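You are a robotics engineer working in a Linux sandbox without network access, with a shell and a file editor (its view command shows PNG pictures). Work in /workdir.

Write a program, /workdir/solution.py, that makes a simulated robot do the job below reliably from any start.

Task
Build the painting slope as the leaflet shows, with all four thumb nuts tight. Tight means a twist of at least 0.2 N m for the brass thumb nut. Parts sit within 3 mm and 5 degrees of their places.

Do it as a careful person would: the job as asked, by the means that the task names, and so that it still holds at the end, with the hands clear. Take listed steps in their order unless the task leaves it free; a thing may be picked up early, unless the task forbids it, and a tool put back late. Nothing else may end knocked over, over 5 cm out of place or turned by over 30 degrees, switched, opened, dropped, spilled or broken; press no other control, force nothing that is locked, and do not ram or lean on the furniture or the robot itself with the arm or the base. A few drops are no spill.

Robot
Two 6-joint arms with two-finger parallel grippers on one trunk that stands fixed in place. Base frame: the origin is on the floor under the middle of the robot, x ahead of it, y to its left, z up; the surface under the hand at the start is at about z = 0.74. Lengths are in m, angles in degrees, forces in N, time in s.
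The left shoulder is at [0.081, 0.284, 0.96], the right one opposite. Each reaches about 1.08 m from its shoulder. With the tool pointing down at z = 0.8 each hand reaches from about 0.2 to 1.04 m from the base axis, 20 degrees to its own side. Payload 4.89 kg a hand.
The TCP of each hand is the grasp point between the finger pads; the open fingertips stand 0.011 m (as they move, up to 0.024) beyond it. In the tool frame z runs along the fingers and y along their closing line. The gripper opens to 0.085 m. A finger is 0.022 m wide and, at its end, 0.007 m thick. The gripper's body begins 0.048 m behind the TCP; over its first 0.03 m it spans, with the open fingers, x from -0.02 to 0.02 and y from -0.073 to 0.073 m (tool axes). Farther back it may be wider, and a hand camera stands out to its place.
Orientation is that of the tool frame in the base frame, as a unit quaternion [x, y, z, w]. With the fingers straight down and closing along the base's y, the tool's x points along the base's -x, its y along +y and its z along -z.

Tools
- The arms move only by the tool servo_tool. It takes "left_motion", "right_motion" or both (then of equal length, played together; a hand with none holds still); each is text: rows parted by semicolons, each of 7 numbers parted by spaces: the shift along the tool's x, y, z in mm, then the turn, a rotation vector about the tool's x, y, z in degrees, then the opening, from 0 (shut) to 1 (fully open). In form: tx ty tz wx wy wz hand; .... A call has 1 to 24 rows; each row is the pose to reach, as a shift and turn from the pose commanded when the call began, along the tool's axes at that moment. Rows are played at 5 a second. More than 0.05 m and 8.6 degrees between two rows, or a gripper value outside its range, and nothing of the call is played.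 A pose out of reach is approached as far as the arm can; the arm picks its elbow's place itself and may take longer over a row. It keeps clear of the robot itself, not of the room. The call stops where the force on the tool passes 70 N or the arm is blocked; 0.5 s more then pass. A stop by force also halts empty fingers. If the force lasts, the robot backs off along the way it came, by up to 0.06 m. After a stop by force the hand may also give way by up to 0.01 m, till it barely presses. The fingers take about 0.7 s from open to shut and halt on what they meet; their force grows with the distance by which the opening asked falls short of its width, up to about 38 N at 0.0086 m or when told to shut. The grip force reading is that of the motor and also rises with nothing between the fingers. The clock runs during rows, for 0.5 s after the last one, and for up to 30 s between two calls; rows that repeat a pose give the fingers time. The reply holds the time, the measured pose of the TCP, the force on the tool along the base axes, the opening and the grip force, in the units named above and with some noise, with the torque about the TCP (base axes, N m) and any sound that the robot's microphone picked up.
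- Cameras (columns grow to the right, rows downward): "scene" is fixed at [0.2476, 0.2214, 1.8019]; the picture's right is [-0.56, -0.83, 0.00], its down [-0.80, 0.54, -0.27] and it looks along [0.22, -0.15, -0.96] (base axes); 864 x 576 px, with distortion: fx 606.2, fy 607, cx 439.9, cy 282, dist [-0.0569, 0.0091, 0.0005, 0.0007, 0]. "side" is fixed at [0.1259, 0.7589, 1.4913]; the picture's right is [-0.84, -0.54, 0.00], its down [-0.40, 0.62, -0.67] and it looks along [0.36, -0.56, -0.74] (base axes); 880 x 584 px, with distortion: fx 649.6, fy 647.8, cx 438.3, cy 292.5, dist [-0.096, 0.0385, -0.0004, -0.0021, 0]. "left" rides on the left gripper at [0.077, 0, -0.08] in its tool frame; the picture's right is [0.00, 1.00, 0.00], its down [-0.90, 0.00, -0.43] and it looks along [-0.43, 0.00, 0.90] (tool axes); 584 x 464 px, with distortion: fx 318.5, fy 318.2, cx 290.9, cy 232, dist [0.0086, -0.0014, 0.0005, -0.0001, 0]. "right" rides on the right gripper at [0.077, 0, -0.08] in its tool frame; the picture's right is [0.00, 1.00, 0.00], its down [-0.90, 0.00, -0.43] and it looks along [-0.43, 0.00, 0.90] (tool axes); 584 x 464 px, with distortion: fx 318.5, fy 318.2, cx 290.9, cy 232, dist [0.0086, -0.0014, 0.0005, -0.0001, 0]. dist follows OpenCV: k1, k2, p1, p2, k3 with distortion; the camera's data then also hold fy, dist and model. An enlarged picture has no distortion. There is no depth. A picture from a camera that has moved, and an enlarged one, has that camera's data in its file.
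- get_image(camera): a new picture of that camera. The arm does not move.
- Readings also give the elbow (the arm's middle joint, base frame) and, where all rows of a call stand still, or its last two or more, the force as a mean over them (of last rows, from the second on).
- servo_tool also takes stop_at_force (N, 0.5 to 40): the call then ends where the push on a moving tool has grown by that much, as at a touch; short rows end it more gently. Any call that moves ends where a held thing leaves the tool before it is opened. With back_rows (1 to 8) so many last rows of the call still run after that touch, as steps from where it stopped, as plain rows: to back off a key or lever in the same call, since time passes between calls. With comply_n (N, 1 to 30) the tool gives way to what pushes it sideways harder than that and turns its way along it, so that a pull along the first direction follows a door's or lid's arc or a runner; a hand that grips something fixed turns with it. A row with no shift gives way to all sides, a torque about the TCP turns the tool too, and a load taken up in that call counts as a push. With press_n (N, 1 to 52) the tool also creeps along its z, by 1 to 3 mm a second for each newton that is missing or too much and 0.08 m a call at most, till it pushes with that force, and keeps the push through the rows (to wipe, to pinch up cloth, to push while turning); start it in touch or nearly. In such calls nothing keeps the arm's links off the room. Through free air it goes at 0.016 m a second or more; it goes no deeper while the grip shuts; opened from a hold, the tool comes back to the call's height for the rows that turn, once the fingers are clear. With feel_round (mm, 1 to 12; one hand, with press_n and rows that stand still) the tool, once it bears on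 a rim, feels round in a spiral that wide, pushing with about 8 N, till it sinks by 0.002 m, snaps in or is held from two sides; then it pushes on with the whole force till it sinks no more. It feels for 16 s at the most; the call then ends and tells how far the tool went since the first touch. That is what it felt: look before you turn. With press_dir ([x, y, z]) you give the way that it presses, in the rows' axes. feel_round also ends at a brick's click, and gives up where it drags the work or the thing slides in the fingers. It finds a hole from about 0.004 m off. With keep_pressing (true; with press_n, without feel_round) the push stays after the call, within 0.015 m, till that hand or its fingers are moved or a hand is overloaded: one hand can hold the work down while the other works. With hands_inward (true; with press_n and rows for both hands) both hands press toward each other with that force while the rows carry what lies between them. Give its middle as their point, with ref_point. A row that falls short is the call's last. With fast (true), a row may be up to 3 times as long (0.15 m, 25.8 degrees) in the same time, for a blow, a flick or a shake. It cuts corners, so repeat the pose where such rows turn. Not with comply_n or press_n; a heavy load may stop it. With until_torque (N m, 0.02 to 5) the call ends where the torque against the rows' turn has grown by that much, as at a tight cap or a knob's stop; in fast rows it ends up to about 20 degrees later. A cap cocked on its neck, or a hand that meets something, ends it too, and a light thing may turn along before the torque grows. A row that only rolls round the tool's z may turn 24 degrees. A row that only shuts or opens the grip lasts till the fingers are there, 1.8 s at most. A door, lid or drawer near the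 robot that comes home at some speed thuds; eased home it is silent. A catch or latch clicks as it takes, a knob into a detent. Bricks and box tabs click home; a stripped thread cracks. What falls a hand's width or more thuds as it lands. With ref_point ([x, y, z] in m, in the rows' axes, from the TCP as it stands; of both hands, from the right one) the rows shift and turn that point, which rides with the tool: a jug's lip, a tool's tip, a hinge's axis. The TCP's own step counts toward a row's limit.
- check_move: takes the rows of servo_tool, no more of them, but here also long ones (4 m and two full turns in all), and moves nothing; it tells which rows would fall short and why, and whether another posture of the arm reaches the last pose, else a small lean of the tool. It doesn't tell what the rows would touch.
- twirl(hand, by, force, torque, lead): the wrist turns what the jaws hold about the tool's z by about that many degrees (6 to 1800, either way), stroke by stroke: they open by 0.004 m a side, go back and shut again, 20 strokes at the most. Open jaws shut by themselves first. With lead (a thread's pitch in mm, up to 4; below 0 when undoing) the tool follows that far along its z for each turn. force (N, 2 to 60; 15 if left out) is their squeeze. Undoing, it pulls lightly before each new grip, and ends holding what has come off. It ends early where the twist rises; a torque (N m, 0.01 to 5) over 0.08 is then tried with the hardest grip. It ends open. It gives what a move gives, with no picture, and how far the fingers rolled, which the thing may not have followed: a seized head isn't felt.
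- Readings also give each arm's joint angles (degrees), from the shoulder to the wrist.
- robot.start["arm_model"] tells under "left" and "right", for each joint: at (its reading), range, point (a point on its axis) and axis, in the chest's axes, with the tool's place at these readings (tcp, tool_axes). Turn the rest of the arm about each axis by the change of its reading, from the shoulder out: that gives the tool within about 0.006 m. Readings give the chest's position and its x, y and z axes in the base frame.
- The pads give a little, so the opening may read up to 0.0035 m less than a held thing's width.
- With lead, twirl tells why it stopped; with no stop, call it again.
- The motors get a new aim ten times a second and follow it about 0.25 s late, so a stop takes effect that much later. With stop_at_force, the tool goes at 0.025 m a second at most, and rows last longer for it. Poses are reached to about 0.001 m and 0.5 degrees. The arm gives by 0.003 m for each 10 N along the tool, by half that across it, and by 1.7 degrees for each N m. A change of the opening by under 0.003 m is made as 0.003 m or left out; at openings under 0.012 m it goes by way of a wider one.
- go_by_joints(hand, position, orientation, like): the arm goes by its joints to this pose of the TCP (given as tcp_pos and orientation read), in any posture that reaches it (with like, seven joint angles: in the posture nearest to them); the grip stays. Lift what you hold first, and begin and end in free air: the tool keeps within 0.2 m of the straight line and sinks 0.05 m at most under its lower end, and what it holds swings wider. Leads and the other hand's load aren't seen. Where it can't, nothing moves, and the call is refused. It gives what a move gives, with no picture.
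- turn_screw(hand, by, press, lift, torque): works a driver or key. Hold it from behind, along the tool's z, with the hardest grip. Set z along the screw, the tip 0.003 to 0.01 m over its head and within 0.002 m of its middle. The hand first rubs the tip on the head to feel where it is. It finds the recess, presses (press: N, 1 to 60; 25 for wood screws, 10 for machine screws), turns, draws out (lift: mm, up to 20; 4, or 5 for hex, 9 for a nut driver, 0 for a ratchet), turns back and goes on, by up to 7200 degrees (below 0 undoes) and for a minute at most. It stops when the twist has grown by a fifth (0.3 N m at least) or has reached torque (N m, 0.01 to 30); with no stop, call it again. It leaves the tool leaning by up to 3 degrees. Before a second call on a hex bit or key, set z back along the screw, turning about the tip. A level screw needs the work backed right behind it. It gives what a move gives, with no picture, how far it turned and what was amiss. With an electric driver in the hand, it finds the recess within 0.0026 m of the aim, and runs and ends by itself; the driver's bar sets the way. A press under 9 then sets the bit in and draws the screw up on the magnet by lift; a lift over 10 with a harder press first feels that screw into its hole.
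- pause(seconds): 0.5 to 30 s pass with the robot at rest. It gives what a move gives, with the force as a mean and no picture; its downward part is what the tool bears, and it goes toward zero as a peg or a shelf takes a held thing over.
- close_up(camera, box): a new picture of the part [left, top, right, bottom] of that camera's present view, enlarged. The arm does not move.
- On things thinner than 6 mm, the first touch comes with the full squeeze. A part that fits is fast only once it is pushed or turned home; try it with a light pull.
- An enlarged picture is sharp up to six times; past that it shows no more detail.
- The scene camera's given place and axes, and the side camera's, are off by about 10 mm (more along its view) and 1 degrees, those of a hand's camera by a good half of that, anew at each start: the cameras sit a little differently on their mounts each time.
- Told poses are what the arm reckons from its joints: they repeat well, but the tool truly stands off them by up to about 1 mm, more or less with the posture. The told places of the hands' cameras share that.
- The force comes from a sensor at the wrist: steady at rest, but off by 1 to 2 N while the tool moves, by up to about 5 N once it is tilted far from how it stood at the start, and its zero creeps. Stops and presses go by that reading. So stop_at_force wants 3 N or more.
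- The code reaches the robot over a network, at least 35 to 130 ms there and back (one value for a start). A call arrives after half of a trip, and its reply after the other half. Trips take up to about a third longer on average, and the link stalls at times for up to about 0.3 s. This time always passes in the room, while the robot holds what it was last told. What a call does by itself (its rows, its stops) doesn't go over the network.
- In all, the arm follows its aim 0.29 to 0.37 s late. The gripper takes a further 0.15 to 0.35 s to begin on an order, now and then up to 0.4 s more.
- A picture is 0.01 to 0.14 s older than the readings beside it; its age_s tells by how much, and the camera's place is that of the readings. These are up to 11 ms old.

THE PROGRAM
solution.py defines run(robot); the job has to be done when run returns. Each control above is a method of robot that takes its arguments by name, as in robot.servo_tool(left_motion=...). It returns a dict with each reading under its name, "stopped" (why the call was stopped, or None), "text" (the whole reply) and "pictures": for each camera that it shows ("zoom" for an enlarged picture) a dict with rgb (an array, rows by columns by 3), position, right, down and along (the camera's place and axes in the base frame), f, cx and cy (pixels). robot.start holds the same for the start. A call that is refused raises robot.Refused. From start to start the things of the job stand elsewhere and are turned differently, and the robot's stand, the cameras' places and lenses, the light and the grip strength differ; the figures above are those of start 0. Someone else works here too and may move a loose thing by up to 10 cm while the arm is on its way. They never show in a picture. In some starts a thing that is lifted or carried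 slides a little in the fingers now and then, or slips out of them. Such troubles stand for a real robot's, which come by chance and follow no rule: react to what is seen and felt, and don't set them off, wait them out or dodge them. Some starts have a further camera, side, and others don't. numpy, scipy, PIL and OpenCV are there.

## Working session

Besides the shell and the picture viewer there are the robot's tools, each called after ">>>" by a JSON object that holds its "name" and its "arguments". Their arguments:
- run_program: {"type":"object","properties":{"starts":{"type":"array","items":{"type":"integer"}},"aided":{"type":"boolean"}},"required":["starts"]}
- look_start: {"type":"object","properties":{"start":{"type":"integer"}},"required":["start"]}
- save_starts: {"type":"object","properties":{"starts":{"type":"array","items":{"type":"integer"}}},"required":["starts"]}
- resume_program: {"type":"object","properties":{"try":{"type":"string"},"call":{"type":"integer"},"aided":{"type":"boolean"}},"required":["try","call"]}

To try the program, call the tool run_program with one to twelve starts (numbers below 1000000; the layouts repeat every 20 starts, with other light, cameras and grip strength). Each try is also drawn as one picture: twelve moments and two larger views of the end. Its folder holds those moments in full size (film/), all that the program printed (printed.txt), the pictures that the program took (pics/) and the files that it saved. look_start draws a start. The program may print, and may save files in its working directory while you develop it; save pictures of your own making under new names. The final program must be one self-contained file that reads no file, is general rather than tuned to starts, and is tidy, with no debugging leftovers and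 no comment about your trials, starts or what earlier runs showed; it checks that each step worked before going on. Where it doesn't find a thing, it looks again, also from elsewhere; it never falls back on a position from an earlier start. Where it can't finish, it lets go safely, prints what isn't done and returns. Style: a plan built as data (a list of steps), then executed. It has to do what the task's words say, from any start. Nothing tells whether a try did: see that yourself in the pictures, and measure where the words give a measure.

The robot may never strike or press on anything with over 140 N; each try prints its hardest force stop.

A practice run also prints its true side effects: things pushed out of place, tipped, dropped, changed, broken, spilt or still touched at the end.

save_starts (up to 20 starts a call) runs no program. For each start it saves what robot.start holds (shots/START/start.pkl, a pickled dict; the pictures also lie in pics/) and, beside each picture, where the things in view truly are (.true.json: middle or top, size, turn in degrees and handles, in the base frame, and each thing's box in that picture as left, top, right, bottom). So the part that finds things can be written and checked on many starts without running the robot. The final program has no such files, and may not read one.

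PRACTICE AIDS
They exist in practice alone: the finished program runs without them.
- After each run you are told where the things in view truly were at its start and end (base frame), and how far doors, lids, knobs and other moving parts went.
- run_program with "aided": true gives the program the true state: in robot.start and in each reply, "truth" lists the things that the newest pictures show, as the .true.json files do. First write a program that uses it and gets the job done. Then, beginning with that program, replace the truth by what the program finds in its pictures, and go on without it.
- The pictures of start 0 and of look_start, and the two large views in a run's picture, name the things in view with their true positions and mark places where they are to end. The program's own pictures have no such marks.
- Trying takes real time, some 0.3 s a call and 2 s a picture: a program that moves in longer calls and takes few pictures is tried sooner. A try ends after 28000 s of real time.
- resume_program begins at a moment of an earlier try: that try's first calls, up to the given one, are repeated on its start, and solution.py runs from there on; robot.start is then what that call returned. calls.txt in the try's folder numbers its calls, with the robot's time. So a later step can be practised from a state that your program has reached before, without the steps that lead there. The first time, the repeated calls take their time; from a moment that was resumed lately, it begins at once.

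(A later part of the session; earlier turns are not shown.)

>>> {"name": "run_program", "arguments": {"starts": [635,630,417,415,420,412,408,425]}}

```text
start 635: the program ran to its end; ended at 502 s after 226 calls; force stops 0; side effects: none; picture: runs/040_start635/film.png
truly, at the start (base frame, m): slope base middle [0.621, 0.057, 0.758], turned -90.0 degrees; sloping cheek middle [0.607, -0.118, 0.793], turned -90.0 degrees; sloping cheek middle [0.607, -0.173, 0.793], turned -90.0 degrees; notched tie bar middle [0.372, -0.331, 0.745], turned 95.0 degrees; beech slat middle [0.595, 0.22, 0.753], turned 0.0 degrees; beech slat middle [0.594, 0.269, 0.753], turned 0.0 degrees; beech slat middle [0.594, 0.318, 0.753], turned 0.0 degrees; beech slat middle [0.594, 0.367, 0.753], turned 0.0 degrees; beech slat middle [0.594, 0.416, 0.753], turned 0.0 degrees; thick ledge middle [0.471, 0.056, 0.761], turned -90.0 degrees; thin rail middle [0.418, 0.056, 0.755], turned -90.0 degrees; brass thumb nut middle [0.458, -0.279, 0.756], turned 90.0 degrees; brass thumb nut middle [0.522, -0.253, 0.756], turned 136.0 degrees; brass thumb nut middle [0.588, -0.278, 0.756], turned 90.0 degrees; brass thumb nut middle [0.63, -0.212, 0.756], turned -163.0 degrees; grey drawing board middle [0.566, 0.062, 0.748], turned -90.0 degrees
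truly, at the end (base frame, m): slope base middle [0.619, 0.06, 0.758], turned -91.0 degrees; sloping cheek middle [0.62, 0.15, 0.8], turned -91.0 degrees; sloping cheek middle [0.618, -0.029, 0.8], turned -91.0 degrees; notched tie bar middle [0.633, 0.06, 0.789], turned -91.0 degrees; beech slat middle [0.596, 0.22, 0.753], turned 0.0 degrees; beech slat middle [0.595, 0.269, 0.753], turned 0.0 degrees; beech slat middle [0.618, 0.061, 0.805], turned -91.0 degrees; beech slat middle [0.644, 0.06, 0.812], turned -91.0 degrees; beech slat middle [0.67, 0.06, 0.819], turned -91.0 degrees; thick ledge middle [0.471, 0.057, 0.761], turned -90.0 degrees; thin rail middle [0.418, 0.056, 0.755], turned -90.0 degrees; brass thumb nut middle [0.458, -0.278, 0.756], turned 90.0 degrees; brass thumb nut middle [0.522, -0.252, 0.756], turned 136.0 degrees; brass thumb nut middle [0.588, -0.278, 0.756], turned 90.0 degrees; brass thumb nut middle [0.63, -0.211, 0.756], turned -163.0 degrees; leaflet middle [0.895, 0.065, 0.873], turned -90.0 degrees

start 630: the program ran to its end; ended at 776 s after 355 calls; force stops 0; side effects: none; picture: runs/040_start630/film.png
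truly, at the start (base frame, m): slope base middle [0.72, 0.084, 0.758], turned 93.0 degrees; sloping cheek middle [0.7, -0.07, 0.793], turned -90.0 degrees; sloping cheek middle [0.7, -0.125, 0.793], turned -90.0 degrees; notched tie bar middle [0.7, -0.175, 0.761], turned 0.0 degrees; beech slat middle [0.564, 0.255, 0.753], turned 1.0 degrees; beech slat middle [0.69, 0.317, 0.753], turned 0.0 degrees; beech slat middle [0.69, 0.366, 0.753], turned 0.0 degrees; beech slat middle [0.69, 0.415, 0.753], turned 0.0 degrees; beech slat middle [0.743, 0.479, 0.753], turned 164.0 degrees; thick ledge middle [0.565, 0.105, 0.761], turned -90.0 degrees; thin rail middle [0.512, 0.105, 0.755], turned -90.0 degrees; brass thumb nut middle [0.55, -0.23, 0.756], turned 90.0 degrees; brass thumb nut middle [0.569, -0.136, 0.756], turned -133.0 degrees; brass thumb nut middle [0.652, -0.255, 0.756], turned -122.0 degrees; brass thumb nut middle [0.509, -0.087, 0.756], turned -69.0 degrees; grey drawing board middle [0.66, 0.11, 0.748], turned -90.0 degrees
truly, at the end (base frame, m): slope base middle [0.72, 0.084, 0.758], turned 93.0 degrees; sloping cheek middle [0.715, 0.174, 0.8], turned -87.0 degrees; sloping cheek middle [0.725, -0.006, 0.8], turned -87.0 degrees; notched tie bar middle [0.733, 0.085, 0.789], turned 93.0 degrees; beech slat middle [0.564, 0.255, 0.753], turned 1.0 degrees; beech slat middle [0.69, 0.317, 0.753], turned 0.0 degrees; beech slat middle [0.69, 0.366, 0.753], turned 0.0 degrees; beech slat middle [0.69, 0.415, 0.753], turned 0.0 degrees; beech slat middle [0.743, 0.479, 0.753], turned 164.0 degrees; thick ledge middle [0.565, 0.105, 0.761], turned -90.0 degrees; thin rail middle [0.512, 0.105, 0.755], turned -90.0 degrees; brass thumb nut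 middle [0.55, -0.23, 0.756], turned 90.0 degrees; brass thumb nut middle [0.569, -0.136, 0.756], turned -133.0 degrees; brass thumb nut middle [0.652, -0.255, 0.756], turned -122.0 degrees; brass thumb nut middle [0.509, -0.087, 0.756], turned -69.0 degrees; grey drawing board middle [0.66, 0.11, 0.748], turned -90.0 degrees

start 417: the program ran to its end; ended at 1226 s after 545 calls; force stops 0; side effects: none; picture: runs/040_start417/film.png
truly, at the start (base frame, m): slope base middle [0.731, 0.036, 0.757], turned 1.0 degrees; sloping cheek middle [0.647, -0.115, 0.793], turned -88.0 degrees; sloping cheek middle [0.648, -0.17, 0.793], turned -88.0 degrees; notched tie bar middle [0.65, -0.22, 0.761], turned 2.0 degrees; beech slat middle [0.627, 0.223, 0.753], turned 2.0 degrees; beech slat middle [0.545, 0.275, 0.753], turned 1.0 degrees; beech slat middle [0.624, 0.321, 0.753], turned 2.0 degrees; beech slat middle [0.639, 0.366, 0.753], turned 6.0 degrees; beech slat middle [0.577, 0.418, 0.753], turned 0.0 degrees; thick ledge middle [0.507, 0.056, 0.761], turned -88.0 degrees; thin rail middle [0.454, 0.055, 0.755], turned -88.0 degrees; brass thumb nut middle [0.501, -0.279, 0.756], turned 92.0 degrees; brass thumb nut middle [0.439, -0.186, 0.756], turned 101.0 degrees; brass thumb nut middle [0.631, -0.275, 0.756], turned 92.0 degrees; brass thumb nut middle [0.48, -0.16, 0.756], turned -81.0 degrees; clear pane middle [0.689, -0.595, 0.777], turned -90.0 degrees
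truly, at the end (base frame, m): slope base middle [0.731, 0.037, 0.757], turned 1.0 degrees; sloping cheek middle [0.642, 0.036, 0.8], turned -179.0 degrees; sloping cheek middle [0.822, 0.038, 0.798], turned -179.0 degrees; notched tie bar middle [0.731, 0.024, 0.788], turned 1.0 degrees; beech slat middle [0.627, 0.223, 0.753], turned 2.0 degrees; beech slat middle [0.545, 0.275, 0.753], turned 1.0 degrees; beech slat middle [0.624, 0.321, 0.753], turned 2.0 degrees; beech slat middle [0.639, 0.366, 0.753], turned 6.0 degrees; beech slat middle [0.577, 0.418, 0.753], turned 0.0 degrees; thick ledge middle [0.507, 0.056, 0.761], turned -88.0 degrees; thin rail middle [0.454, 0.055, 0.755], turned -88.0 degrees; brass thumb nut middle [0.501, -0.279, 0.756], turned 92.0 degrees; brass thumb nut middle [0.439, -0.186, 0.756], turned 101.0 degrees; brass thumb nut middle [0.631, -0.275, 0.756], turned 92.0 degrees; brass thumb nut middle [0.48, -0.16, 0.756], turned -81.0 degrees; grey drawing board middle [0.602, 0.064, 0.748], turned -88.0 degrees

start 415: the program ran to its end; ended at 726 s after 330 calls; force stops 0; side effects: none; picture: runs/040_start415/film.png
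truly, at the start (base frame, m): slope base middle [0.621, 0.057, 0.758], turned -90.0 degrees; sloping cheek middle [0.607, -0.118, 0.793], turned -90.0 degrees; sloping cheek middle [0.607, -0.173, 0.793], turned -90.0 degrees; notched tie bar middle [0.372, -0.331, 0.745], turned 95.0 degrees; beech slat middle [0.595, 0.22, 0.753], turned 0.0 degrees; beech slat middle [0.594, 0.269, 0.753], turned 0.0 degrees; beech slat middle [0.594, 0.318, 0.753], turned 0.0 degrees; beech slat middle [0.594, 0.367, 0.753], turned 0.0 degrees; beech slat middle [0.594, 0.416, 0.753], turned 0.0 degrees; thick ledge middle [0.471, 0.056, 0.761], turned -90.0 degrees; thin rail middle [0.418, 0.056, 0.755], turned -90.0 degrees; brass thumb nut middle [0.458, -0.279, 0.756], turned 90.0 degrees; brass thumb nut middle [0.522, -0.253, 0.756], turned 136.0 degrees; brass thumb nut middle [0.588, -0.278, 0.756], turned 90.0 degrees; brass thumb nut middle [0.63, -0.212, 0.756], turned -163.0 degrees; grey drawing board middle [0.566, 0.062, 0.748], turned -90.0 degrees
truly, at the end (base frame, m): slope base middle [0.621, 0.057, 0.758], turned -90.0 degrees; sloping cheek middle [0.62, 0.147, 0.8], turned -90.0 degrees; sloping cheek middle [0.621, -0.033, 0.8], turned -90.0 degrees; notched tie bar middle [0.634, 0.057, 0.789], turned 90.0 degrees; beech slat middle [0.595, 0.22, 0.753], turned 0.0 degrees; beech slat middle [0.594, 0.269, 0.753], turned 0.0 degrees; beech slat middle [0.594, 0.318, 0.753], turned 0.0 degrees; beech slat middle [0.594, 0.367, 0.753], turned 0.0 degrees; beech slat middle [0.594, 0.416, 0.753], turned 0.0 degrees; thick ledge middle [0.471, 0.056, 0.761], turned -90.0 degrees; thin rail middle [0.418, 0.056, 0.755], turned -90.0 degrees; brass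 thumb nut middle [0.458, -0.279, 0.756], turned 90.0 degrees; brass thumb nut middle [0.522, -0.253, 0.756], turned 136.0 degrees; brass thumb nut middle [0.588, -0.278, 0.756], turned 90.0 degrees; brass thumb nut middle [0.63, -0.212, 0.756], turned -163.0 degrees; leaflet middle [0.895, 0.065, 0.873], turned -90.0 degrees

start 420: the program ran to its end; ended at 636 s after 293 calls; force stops 0; side effects: none; picture: runs/040_start420/film.png
truly, at the start (base frame, m): slope base middle [0.565, 0.105, 0.758], turned -90.0 degrees; sloping cheek middle [0.55, -0.07, 0.793], turned -90.0 degrees; sloping cheek middle [0.55, -0.125, 0.793], turned -90.0 degrees; notched tie bar middle [0.55, -0.175, 0.761], turned 0.0 degrees; beech slat middle [0.54, 0.268, 0.753], turned 0.0 degrees; beech slat middle [0.54, 0.317, 0.753], turned 0.0 degrees; beech slat middle [0.54, 0.366, 0.753], turned 0.0 degrees; beech slat middle [0.54, 0.415, 0.753], turned 0.0 degrees; beech slat middle [0.461, 0.486, 0.753], turned 171.0 degrees; thick ledge middle [0.415, 0.105, 0.761], turned -90.0 degrees; thin rail middle [0.322, 0.246, 0.751], turned -92.0 degrees; brass thumb nut middle [0.4, -0.23, 0.756], turned 90.0 degrees; brass thumb nut middle [0.348, -0.138, 0.756], turned -74.0 degrees; brass thumb nut middle [0.53, -0.23, 0.756], turned 90.0 degrees; brass thumb nut middle [0.661, -0.214, 0.756], turned -143.0 degrees; leaflet middle [0.828, 0.024, 0.873], turned -87.0 degrees
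truly, at the end (base frame, m): slope base middle [0.565, 0.105, 0.758], turned -90.0 degrees; sloping cheek middle [0.565, 0.015, 0.8], turned -90.0 degrees; sloping cheek middle [0.565, 0.195, 0.8], turned -90.0 degrees; notched tie bar middle [0.579, 0.105, 0.789], turned 90.0 degrees; beech slat middle [0.54, 0.268, 0.753], turned 0.0 degrees; beech slat middle [0.54, 0.317, 0.753], turned 0.0 degrees; beech slat middle [0.54, 0.366, 0.753], turned 0.0 degrees; beech slat middle [0.54, 0.415, 0.753], turned 0.0 degrees; beech slat middle [0.461, 0.486, 0.753], turned 171.0 degrees; thick ledge middle [0.415, 0.105, 0.761], turned -90.0 degrees; thin rail middle [0.322, 0.246, 0.751], turned -92.0 degrees; brass thumb nut middle [0.4, -0.23, 0.756], turned 90.0 degrees; brass thumb nut middle [0.348, -0.138, 0.756], turned -74.0 degrees; brass thumb nut middle [0.53, -0.23, 0.756], turned 90.0 degrees; brass thumb nut middle [0.661, -0.214, 0.756], turned -143.0 degrees; leaflet middle [0.828, 0.024, 0.873], turned -87.0 degrees

start 412: the program ran to its end; ended at 670 s after 307 calls; force stops 0; side effects: none; picture: runs/040_start412/film.png
truly, at the start (base frame, m): slope base middle [0.649, 0.025, 0.757], turned -5.0 degrees; sloping cheek middle [0.599, -0.175, 0.793], turned -89.0 degrees; sloping cheek middle [0.6, -0.23, 0.793], turned -89.0 degrees; notched tie bar middle [0.601, -0.28, 0.761], turned 1.0 degrees; beech slat middle [0.586, 0.162, 0.753], turned 1.0 degrees; beech slat middle [0.586, 0.211, 0.753], turned 1.0 degrees; beech slat middle [0.585, 0.26, 0.753], turned 1.0 degrees; beech slat middle [0.585, 0.309, 0.753], turned 1.0 degrees; beech slat middle [0.584, 0.358, 0.753], turned 1.0 degrees; thick ledge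 middle [0.463, -0.002, 0.761], turned -89.0 degrees; thin rail middle [0.41, -0.002, 0.755], turned -89.0 degrees; brass thumb nut middle [0.451, -0.337, 0.756], turned 91.0 degrees; brass thumb nut middle [0.656, -0.336, 0.756], turned 95.0 degrees; brass thumb nut middle [0.581, -0.336, 0.756], turned 91.0 degrees; brass thumb nut middle [0.389, -0.302, 0.756], turned -13.0 degrees; grey drawing board middle [0.558, 0.004, 0.748], turned -89.0 degrees
truly, at the end (base frame, m): slope base middle [0.649, 0.025, 0.757], turned -5.0 degrees; sloping cheek middle [0.56, 0.032, 0.8], turned -5.0 degrees; sloping cheek middle [0.739, 0.018, 0.798], turned -5.0 degrees; notched tie bar middle [0.65, 0.039, 0.788], turned -5.0 degrees; beech slat middle [0.586, 0.162, 0.753], turned 1.0 degrees; beech slat middle [0.586, 0.211, 0.753], turned 1.0 degrees; beech slat middle [0.585, 0.26, 0.753], turned 1.0 degrees; beech slat middle [0.585, 0.309, 0.753], turned 1.0 degrees; beech slat middle [0.584, 0.358, 0.753], turned 1.0 degrees; thick ledge middle [0.463, -0.002, 0.761], turned -89.0 degrees; thin rail middle [0.41, -0.002, 0.755], turned -89.0 degrees; brass thumb nut middle [0.451, -0.337, 0.756], turned 91.0 degrees; brass thumb nut middle [0.656, -0.336, 0.756], turned 95.0 degrees; brass thumb nut middle [0.581, -0.336, 0.756], turned 91.0 degrees; brass thumb nut middle [0.389, -0.302, 0.756], turned -13.0 degrees; grey drawing board middle [0.558, 0.004, 0.748], turned -89.0 degrees

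start 408: the program ran to its end; ended at 600 s after 277 calls; force stops 0; side effects: none; picture: runs/040_start408/film.png
truly, at the start (base frame, m): slope base middle [0.615, 0.105, 0.758], turned -90.0 degrees; sloping cheek middle [0.6, -0.07, 0.793], turned -90.0 degrees; sloping cheek middle [0.6, -0.125, 0.793], turned -90.0 degrees; notched tie bar middle [0.6, -0.175, 0.761], turned 0.0 degrees; beech slat middle [0.59, 0.268, 0.753], turned 0.0 degrees; beech slat middle [0.59, 0.317, 0.753], turned 0.0 degrees; beech slat middle [0.59, 0.366, 0.753], turned 0.0 degrees; beech slat middle [0.59, 0.415, 0.753], turned 0.0 degrees; beech slat middle [0.59, 0.464, 0.753], turned 0.0 degrees; thick ledge middle [0.465, 0.105, 0.761], turned -90.0 degrees; thin rail middle [0.41, -0.124, 0.755], turned -89.0 degrees; brass thumb nut middle [0.45, -0.23, 0.756], turned 90.0 degrees; brass thumb nut middle [0.46, -0.122, 0.756], turned 107.0 degrees; brass thumb nut middle [0.588, -0.24, 0.756], turned -15.0 degrees; brass thumb nut middle [0.718, -0.22, 0.756], turned 60.0 degrees; grey drawing board middle [0.56, 0.11, 0.748], turned -90.0 degrees
truly, at the end (base frame, m): slope base middle [0.614, 0.103, 0.758], turned -91.0 degrees; sloping cheek middle [0.615, 0.193, 0.8], turned -91.0 degrees; sloping cheek middle [0.613, 0.013, 0.8], turned -90.0 degrees; notched tie bar middle [0.627, 0.103, 0.789], turned 89.0 degrees; beech slat middle [0.59, 0.268, 0.753], turned 0.0 degrees; beech slat middle [0.59, 0.317, 0.753], turned 0.0 degrees; beech slat middle [0.59, 0.366, 0.753], turned 0.0 degrees; beech slat middle [0.59, 0.415, 0.753], turned 0.0 degrees; beech slat middle [0.59, 0.464, 0.753], turned 0.0 degrees; thick ledge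 middle [0.465, 0.105, 0.761], turned -90.0 degrees; thin rail middle [0.41, -0.124, 0.755], turned -89.0 degrees; brass thumb nut middle [0.45, -0.23, 0.756], turned 90.0 degrees; brass thumb nut middle [0.46, -0.122, 0.756], turned 107.0 degrees; brass thumb nut middle [0.588, -0.24, 0.756], turned -15.0 degrees; brass thumb nut middle [0.718, -0.22, 0.756], turned 60.0 degrees; grey drawing board middle [0.56, 0.11, 0.748], turned -90.0 degrees

start 425: the program ran to its end; ended at 1250 s after 556 calls; force stops 0; side effects: none; picture: runs/040_start425/film.png
truly, at the start (base frame, m): slope base middle [0.665, 0.105, 0.758], turned -90.0 degrees; sloping cheek middle [0.65, -0.07, 0.793], turned -90.0 degrees; sloping cheek middle [0.65, -0.125, 0.793], turned -90.0 degrees; notched tie bar middle [0.777, -0.274, 0.761], turned 91.0 degrees; beech slat middle [0.64, 0.268, 0.753], turned 0.0 degrees; beech slat middle [0.64, 0.317, 0.753], turned 0.0 degrees; beech slat middle [0.64, 0.366, 0.753], turned 0.0 degrees; beech slat middle [0.64, 0.415, 0.753], turned 0.0 degrees; beech slat middle [0.716, 0.493, 0.753], turned 13.0 degrees; thick ledge middle [0.515, 0.105, 0.761], turned -90.0 degrees; thin rail middle [0.462, 0.105, 0.755], turned -90.0 degrees; brass thumb nut middle [0.5, -0.23, 0.756], turned 90.0 degrees; brass thumb nut middle [0.453, -0.113, 0.756], turned -177.0 degrees; brass thumb nut middle [0.601, -0.256, 0.756], turned 178.0 degrees; brass thumb nut middle [0.52, -0.132, 0.756], turned 159.0 degrees; grey drawing board middle [0.61, 0.11, 0.748], turned -90.0 degrees
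truly, at the end (base frame, m): slope base middle [0.664, 0.146, 0.758], turned -89.0 degrees; sloping cheek middle [0.663, 0.235, 0.8], turned -89.0 degrees; sloping cheek middle [0.667, -0.021, 0.756], turned 141.0 degrees; notched tie bar middle [0.777, -0.273, 0.761], turned 91.0 degrees; beech slat middle [0.64, 0.275, 0.753], turned 1.0 degrees; beech slat middle [0.64, 0.318, 0.753], turned 0.0 degrees; beech slat middle [0.64, 0.367, 0.753], turned 0.0 degrees; beech slat middle [0.64, 0.416, 0.753], turned 0.0 degrees; beech slat middle [0.716, 0.495, 0.753], turned 13.0 degrees; thick ledge middle [0.515, 0.106, 0.761], turned -90.0 degrees; thin rail middle [0.462, 0.106, 0.755], turned -90.0 degrees; brass thumb nut middle [0.5, -0.229, 0.756], turned 90.0 degrees; brass thumb nut middle [0.453, -0.112, 0.756], turned -177.0 degrees; brass thumb nut middle [0.601, -0.255, 0.756], turned 178.0 degrees; brass thumb nut middle [0.52, -0.131, 0.756], turned 159.0 degrees; clear pane middle [0.605, -0.545, 0.777], turned -90.0 degrees
```

```bash
cd /workdir; ls; ls runs | tail -20; grep -v "in place" runs/040_start425/out.txt | cut -c1-220 | tail -80
```

```text
dev
pics
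runs
shots
solution.py
src
start0
038_start627
038_start628
038_start629
038_start630
038_start631
038_start632
038_start633
038_start634
038_start635
038_start636
039_start630
039_start635
040_start408
040_start412
040_start415
040_start417
040_start420
040_start425
040_start630
040_start635
  loose nut [ 601.7  -254.38  755.29] 2.61 -74.38
  loose nut [ 519.86 -130.5   755.65] 7.0 10.05
  loose nut [ 500.99 -228.44  755.8 ] 1.17 86.74
  loose cheek [665.1  -31.55 757.34] 89.83 1.76
  loose nut [ 452.31 -111.28  755.88] 16.01 90.51
  stays cheek 1 0.84 1481
== 1 cheek 2 call 387  real 867 cpu 161
inspected right cheek 0.56 [666.5  -32.24 756.27] [ 1.4  -0.68 -1.07] 90.51
grasp right 2317.33 False 56.07 [ 24.27  22.23  28.11 -80.     0.     0.  ] 1.89 10.51
again 0.6 0.68 [ 0.3  -0.01 -0.08 -0.08  0.04  0.12]
cheek 2: the fingers met something beside the cheek
== 1 cheek 2 call 397 lost real 890 cpu 163
work found 0.8 [ 0.47 -0.12 -0.09 -0.08 -0.01  0.09]
  loose slat [639.66 367.42 753.93] 0.66 -0.01
  loose slat [640.8  318.6  753.47] 0.91 0.06
  loose slat [640.8  269.66 753.18] 0.17 0.04
  loose slat [639.23 416.7  754.99] 0.58 0.06
  loose slat [714.93 495.09 754.61] 12.04 12.71
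  loose thick ledge [515.64 106.46 760.92] 0.96 89.98
  loose tie bar [ 778.4  -272.39  759.74] 4.42 90.8
  loose thin rail [462.89 106.68 755.26] 0.56 90.06
  loose nut [ 601.63 -254.65  756.01] 4.32 -74.23
  loose nut [ 520.64 -130.42  755.86] 3.52 10.09
  loose nut [ 500.7  -228.5   755.66] 3.86 86.8
  loose nut [ 453.38 -111.94  755.24] 7.28 91.27
  loose cheek [666.89 -32.27 755.94] 90.26 1.89
  stays cheek 1 0.79 1480
== 1 cheek 2 call 436  real 961 cpu 182
inspected left cheek 0.61 [665.15 -31.89 757.7 ] [-1.74  0.39  1.76] 89.99
grasp left 2302.38 False 49.14 [ -2.    20.36  24.26 -80.     0.     0.  ] 1.89 9.99
again 0.7 0.77 [ 0.12 -0.12 -0.01 -0.02 -0.01  0.25]
gap 43.3 43.14 [-0.71 -0.71  0.7 ]
way out 0
held 0.58 0.28 [ 1.53  0.27 -1.06  0.77  0.    8.13] 43.3 288
cheek 2: the cheek did not come up
== 1 cheek 2 call 453 lost real 997 cpu 186
work found 0.78 [-1.3   0.25  0.7  -0.06  0.03  0.04]
  loose slat [639.42 367.71 755.01] 0.31 0.05
  loose slat [639.29 318.75 754.79] 0.24 0.11
  loose slat [639.32 269.84 754.38] 0.17 0.02
  loose slat [639.17 416.8  755.23] 0.81 0.1
  loose slat [714.91 495.19 754.57] 12.42 12.72
  loose thick ledge [514.08 106.77 762.06] 0.9 90.01
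  loose tie bar [ 778.81 -272.69  759.28] 4.32 90.75
  loose thin rail [461.25 106.87 756.02] 0.28 90.01
  loose nut [ 601.8  -254.68  755.23] 3.41 -74.31
  loose nut [ 519.82 -130.3   756.7 ] 7.02 10.05
  loose nut [ 500.91 -228.53  755.43] 1.95 86.76
  loose nut [ 452.69 -111.53  756.26] 8.03 90.9
  loose cheek [665.46 -31.63 756.49] 89.92 1.86
  stays cheek 1 0.84 1461
== 1 cheek 2 call 492  real 1059 cpu 203
inspected right cheek 0.57 [666.74 -31.8  756.34] [ 1.28 -0.18 -0.15] 90.5
grasp right 2566.33 False 42.09 [-28.27  23.77  25.31 -70.     0.     0.  ] 1.82 20.5
again 0.63 0.67 [ 0.13  0.12  0.   -0.08  0.05  0.08]
gap 0.0 36.09 [-3.19 -2.96  6.53]
cheek 2: the fingers missed the cheek
== 1 cheek 2 call 503 lost real 1083 cpu 205
work found 0.81 [ 0.9   7.12 -0.42 -0.1  -0.07 -0.46]
  loose slat [640.06 368.13 753.23] 0.84 -0.03
  loose slat [640.73 319.01 753.24] 1.6 -0.02
  loose slat [640.69 270.8  753.55] 1.72 0.62
  loose slat [639.37 417.07 754.93] 0.54 0.07
  loose slat [715.42 496.03 752.74] 11.06 12.53
  loose thick ledge [515.6  106.48 761.42] 0.53 90.01
  loose tie bar [ 778.5  -272.62  760.3 ] 4.59 90.81
  loose thin rail [462.95 106.56 755.25] 0.56 90.01
  loose nut [ 602.01 -254.36  755.08] 1.38 -74.36
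  loose nut [ 520.77 -130.43  756.08] 4.72 10.19
  loose nut [ 500.97 -228.31  755.31] 1.32 86.75
  loose nut [ 453.64 -111.72  755.61] 6.12 91.19
  loose cheek [667.03 -23.46 756.28] 89.53 0.98
  stays cheek 1 0.79 1517
== 1 cheek 2 call 541  real 1151 cpu 219
inspected right cheek 0.61 [667.03 -23.45 756.22] [ 0.    0.01 -0.06] 90.36
grasp right 2566.82 False 42.09 [-28.27  23.77  25.31 -70.     0.     0.  ] 0.98 20.36
again 0.67 0.75 [ 0.14  0.22 -0.01  0.16  0.05  0.09]
gap 19.9 36.09 [-3.28 -6.66  7.1 ]
cheek 2: the fingers missed the cheek
UNDONE ['cheek 2']
```

```bash
cd /workdir; cat src/e_plan.py
```

```text
from d_find import *  # build: drop


# ---------------------------------------------------------------- the plan

@dataclass(eq=False)
class Step:
    name: str
    shape: Shape
    seat: np.ndarray         # where the part ends, in the base's frame
    entry: float             # how far above its seat it first meets its counterpart,
    guided: float            # how far above it is surely led by that,
    lowest: float = -1.0     # and how far down the fingers take it


ACROSS = spin(Z, 90)
RAIL_TOPS = {-STUD_X: LOW_SEAT + 24, STUD_X: cheek_height(STUD_X) + 12}

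PLAN = [
    *(Step(f"cheek {n}", CHEEK, shift(y=y), TENON_LENGTH, 8.5) for n, y in enumerate((SPAN, -SPAN), 1)),
    Step("tie bar", TIE, shift(NOTCH_X, 0, NOTCH_FLOOR) @ ACROSS, 30, 9),
    *(Step(f"slat {n}", SLAT, shift(x, 0, cheek_height(x)) @ spin(Y, -SLOPE) @ shift(z=4.5) @ ACROSS,
           PEG_LENGTH, 5.9, -1 if n == 1 else 4.3) for n, x in enumerate(PEG_XS[::-1], 1)),
    Step("thin rail", RAIL, shift(STUD_X, 0, RAIL_TOPS[STUD_X] - 6) @ ACROSS, 24.5, 21),
    Step("thick ledge", LEDGE, shift(-STUD_X, 0, RAIL_TOPS[-STUD_X] - 12) @ ACROSS, 36.5, 33),
    *(Step(f"thumb nut {n}", NUT, shift(x, y, RAIL_TOPS[x] + 9), 12.5, 9.5, 5)
      for n, (x, y) in enumerate(itertools.product((-STUD_X, STUD_X), (-SPAN, SPAN)), 1)),
]
NUT_TORQUES = (0.27, 0.27, 0.27, 0.24, 0.22, 0.22)       # N m, asked for in turn: a weak grip gives less


def assembly(steps):
    shape = base_shape()
    for step in steps:
        shape.add(step.shape, step.seat)
    return shape


def covers(upper, lower):
    """Whether the part of one step keeps that of an earlier step from coming off."""
    return (PLAN.index(upper) > PLAN.index(lower)
            and distance(Thing(upper.shape, upper.seat), Thing(lower.shape, shift(z=8) @ lower.seat)) < -0.5)


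# ---------------------------------------------------------------- ways to hold a part

@dataclass
class Hold:
    tool: np.ndarray         # in the part's frame
    width: float             # of the part between the fingers
    cost: float
    final: bool = False      # whether the part can be set in from it


GRIPS = {                        # from above: width, height of the fingertips, places along the part
    CHEEK: (14, 9, (20, 0, 40)), TIE: (10, -4, (-28, -10, -45, 10, 30)), NUT: (26, -4, (0,)),
    SLAT: (20, 0, (-10, -35, 15, 40)), RAIL: (24, 0.5, (-10, -35, 15, 40)), LEDGE: (24, 0, (-10, -35, 15, 40)),
}
REGRASP_COST = 600
DETOUR_COST = 900                # of a grasp after which the part has to be laid down or passed on


def final_holds(shape):
    width, tips, places = GRIPS[shape]
    for (rank, place), flip in itertools.product(enumerate(places), (0, 180) if shape is CHEEK else (0,)):
        yield Hold(shift(place, 0, tips + fingertip(width)) @ spin(Z, flip) @ DOWN, width, 100 * rank, True)


def side_holds(shape):
    """Holds across a long part from all round it, for one that lies on its side or leans."""
    places = PEG_XS[:4] - 2 if shape is CHEEK else (0, 25, -25, 50, -50, 72, -72, 106, -106)
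    best_place = 0 if shape in (SLAT, RAIL) else 50       # the others need room for a second hand
    for place, face, slant in itertools.product(places, range(0, 360, 90), (0, 10, -10, 20, -20)):
        roll = spin(X, face + slant)
        section = apply(inv(roll), shape.surface[abs(shape.surface[:, 0] - place) < 11])
        (_, left, low), (_, right, high) = section.min(axis=0), section.max(axis=0)
        if right - left < 60:
            for rank, depth in enumerate(np.minimum(high - low, 16) * np.array([0.85, 0.7, 0.55])):
                tool = roll @ shift(place, (left + right) / 2, high - depth + fingertip(right - left))
                for flip in (0, 180):
                    yield Hold(tool @ spin(Z, flip) @ DOWN, right - left,
                               REGRASP_COST + 2 * abs(abs(place) - best_place) + 15 * abs(slant) + 60 * rank)


def leaning_holds():
    """Holds across a nut's wheel at a slant to its axis, for one that is not upright."""
    for lean, aside, depth in itertools.product(range(-165, 180, 15), (0, 5, -5), (4, 1.5)):
        yield Hold(spin(Y, lean) @ shift(aside, 0, fingertip(26) - depth) @ DOWN, 26,
                   REGRASP_COST + 8 * abs(lean) + 400 * (abs(lean) > 150) + 8 * abs(aside) - 20 * depth)


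@functools.cache
def holds(shape):
    spare = [Hold(turn @ hold.tool, hold.width, hold.cost) for hold in leaning_holds()
             for turn in symmetries(NUT)] if shape is NUT else list(side_holds(shape))
    return [Hold(turn @ hold.tool, hold.width, hold.cost, True)
            for hold in final_holds(shape) for turn in symmetries(shape)] + spare


def squared(shape, held, gap):
    """The pose in the tool frame to which the flat fingers have turned a part; None if the gap fits none."""
    def section(part):
        points = apply(part, shape.surface)
        return points[abs(points[:, 0]) < 11 + 10 * (shape is NUT)]

    normals = [unit(np.cross(held[:3, 2], np.cross(Y, held[:3, 2]))) if shape is NUT else held[:3, 1], held[:3, 2]]
    if len(section(held)):
        pivot = section(held).mean(axis=0)
        for normal in sorted(normals, key=lambda normal: -abs(normal[1])):
            turn = pose(Rotation.align_vectors([Y], [normal * np.copysign(1, normal[1])])[0].as_matrix())
            part = shift(*pivot) @ turn @ shift(*-pivot) @ held
            sides = section(part)[:, 1]
            if -4.5 < gap - np.ptp(sides) < 2.5:
                return shift(y=-(sides.min() + sides.max()) / 2) @ part


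def tilt(tool):
    return angle(tool[:3, 2], -Z)


def gripper(tool, gap):
    return Thing(hand_shape(round(gap)), tool)


def misfit(step, pose_in_base):
    """The twist from the step's seat to a part, leaving out turns that change nothing."""
    if step.shape is NUT:
        local = inv(step.seat) @ pose_in_base
        return np.r_[local[:3, 3], angle(local[:3, 2], Z), 0, 0]
    return min((to_twist(inv(step.seat) @ pose_in_base @ turn) for turn in symmetries(step.shape)),
               key=lambda twist: norm(twist[3:]))


def higher_end(off):
    """How far the higher end of a part with this misfit is above its seat."""
    return off[2] + SPAN * np.radians(abs(off[4]))


# ---------------------------------------------------------------- the table

class Scene:
    """What is known of the things on the table. The work is the base with all that is built on it."""

    def __init__(self):
        self.work = self.mat = self.leaflet = self.table = None
        self.done, self.loose = [], []
        self.complete = False     # whether the last search found all loose parts
        self.clutter = np.zeros((0, 3))

    def things(self, but=None):
        return [thing for thing in (self.work, self.leaflet, *self.loose) if thing and thing is not but]

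    def set_done(self, steps):
        self.done, self.work.shape = steps, assembly(steps)

    def to_do(self):
        return [step for step in PLAN if step not in self.done]

    def seat(self, step):
        return self.work.pose @ step.seat

    def seat_of(self, thing):
        return next((step for step in self.to_do() if self.at_seat(step, thing)), None)

    def misfit(self, step, part_pose):
        return misfit(step, inv(self.work.pose) @ part_pose)

    def height(self, movers):
        """How far the lowest of the movers is above the mat or the table."""
        points = np.concatenate([mover.surface for mover in movers])
        return (points[:, 2] - (ground(self.mat, points, 1) if self.mat else TABLE)).min()

    def clear(self, movers, margin, but=None, more=()):
        return all(distance(mover, thing) > margin for thing in (*self.things(but), *more) for mover in movers)

    def rooms(self, movers, but=None):
        """How near the movers come to the ground and to each of the things."""
        return np.array([self.height(movers),
                         *(min(distance(mover, thing) for mover in movers) for thing in self.things(but))])

    def cluttered(self, mover, margin):
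        near = self.clutter[norm(self.clutter - mover.pose[:3, 3], axis=1) < 140]
        return len(near) > 0 and (mover.clearance(near) < margin).sum() > 2

    def in_the_way(self, thing, step):
        """Whether a loose thing lies where the step's part and the fingers have to pass."""
        part = [self.seat(step) @ shift(z=rise) for rise in range(0, 90, 8)]
        hold = next(final_holds(step.shape))
        movers = [Thing(step.shape, place) for place in part] + [gripper(part[1] @ hold.tool, hold.width + 8)]
        return any(distance(mover, thing) < 1.5 for mover in movers)

    def aloft(self, thing):
        return thing.surface[:, 2].max() > TABLE + 27 and distance(thing, self.work) < 3

    def buried(self, thing):
        """Whether another loose thing lies on this one."""
        lifted, lowered = (Thing(thing.shape, shift(z=rise) @ thing.pose) for rise in (5, -5))
        return any(distance(lifted, other) < min(distance(lowered, other) - 3, 0)
                   for other in self.loose if other is not thing)

    def at_seat(self, step, thing):
        """Whether the thing is the step's part and has begun to go in."""
        off = self.misfit(step, thing.pose) if thing.shape is step.shape else np.full(6, 99)
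        return norm(off[:2]) < 3 and off[2] < step.entry + 2 and norm(off[3:]) < 13

    def is_home(self, step, thing):
        off, clamped = self.misfit(step, thing.pose), step.shape in (RAIL, LEDGE, NUT)
        return (norm(off[:2]) < 2 and higher_end(off) < (2.6 if clamped else 1.8)
                and norm(off[3:]) < (7 if step.shape is NUT else 4))

    def fit_seated(self, step, views):
        """Fits the step's part at its seat, where it was last seen, and at heights where it may be stuck."""
        others = [thing for thing in self.things() if not self.at_seat(step, thing)]
        guesses = [thing.pose for thing in self.loose if self.at_seat(step, thing)]
        best = Fit(self.seat(step))
        for guess in [best.pose, *guesses, *(best.pose @ shift(z=rise) for rise in np.arange(4, step.entry + 3, 4))]:
            found = fit(step.shape, guess, views, (0.7, 0.7, 2, 1.5, 1.5, 0.5), others)
            best = found if found.score > best.score + 0.05 else best
            if best.score > 0.8:
                break
        return best

    def find_fixtures(self, survey):
        """Finds the work, the mat and the leaflet; returns whether the work is there."""
        self.mat = find_fixture(survey, MAT_PATTERN, (2, 2, 2, 0.1, 0.1, 0.3))[0] or self.mat
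        if not self.mat:
            return False
        self.table, behind_mat = survey.table_top(self.mat), self.mat.pose[:2, 3] + [(120, -390), (600, 390)]
        survey.confine("paper", *behind_mat)             # in glare, a bare table looks like paper too
        self.leaflet = find_fixture(survey, LEAFLET_PATTERN, (10, 15, 1, 0.1, 0.1, 2))[0] or self.leaflet
        base, score = find_fixture(survey, BASE_PATTERN, (3, 3, 4, 1, 1, 1))
        if not self.done:
            self.work = Thing(BASE, base.pose) if score > 0.3 else None
            return bool(self.work)
        guesses = [self.work.pose] + ([base.pose, base.pose @ spin(Z, 180)] if base else [])
        found = max((fit(self.work.shape, guess, survey.views, (3, 3, 2, 0.5, 0.5, 1)) for guess in guesses),
                    key=lambda result: result.score)
        note("work found", found.score, to_twist(inv(self.work.pose) @ found.pose))  # build: drop
        if found.score > 0.4:
            self.work.pose = found.pose
        return found.score > 0.4

    def stays(self, step, views):
        """Whether a part that was set in is still home, as far as it can be seen."""
        blockers = [Thing(assembly(other for other in self.done if other is not step), self.work.pose), *self.loose]
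        part = Thing(step.shape, self.seat(step))
        views = best_views(part, views, blockers, 4)
        found = fit(step.shape, part.pose, views, (0.5, 0.5, 0.5, 0.5, 0.3, 0.3), blockers)
        note("  stays", step.name, found.score, found.count)  # build: drop
        return found.score > 0.55 or found.count < 60

    def find_loose(self, views, seed):
        """Finds the parts that are not built in: at their seats, where they were, or anywhere."""
        self.loose = [thing for thing in self.loose if not self.seat_of(thing)]
        for step in PLAN[:max(map(PLAN.index, self.done), default=-1) + 2]:
            if step not in self.done:
                found = self.fit_seated(step, best_views(Thing(step.shape, self.seat(step)), views, self.things(), 4))
                self.loose[:0] = [Thing(step.shape, found.pose)] * bool(found.score > 0.65)
        wanted = [step.shape for step in self.to_do()]
        for thing in list(self.loose):
            others = self.things(thing)
            found, merit = appraise(thing, best_views(thing, views, others), others, self.mat)
            if thing.shape in wanted and (self.seat_of(thing) or merit > SURE and not thing.doubted):
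                wanted.remove(thing.shape)
                thing.pose = found.pose
            else:
                self.loose.remove(thing)
        survey = Survey(views, seed, [self.mat, *self.things()], self.table)
        for thing in self.things():
            survey.carve(thing)
        parts = find_parts(survey, wanted, self.things(), self.mat)
        self.loose += [thing for thing, _ in parts]
        self.complete = sum(merit > GOOD for _, merit in parts) == len(wanted)
        self.clutter = survey.clutter()
        for thing in self.loose: note("  loose", thing.shape.name, thing.middle, angle(thing.pose[:3, 2], Z), heading(thing.pose[:3, 0]))  # build: drop

    def take_stock(self, views, seed):
        """Finds the loose parts, and takes back the steps whose parts have come off."""
        self.find_loose(views, seed)
        seen = [step for step in self.done if self.stays(step, views)]
        staying = [step for step in self.done if step in seen or any(covers(other, step) for other in seen)]
        if staying != self.done:
            self.set_done(staying)
            self.find_loose(views, seed)
```

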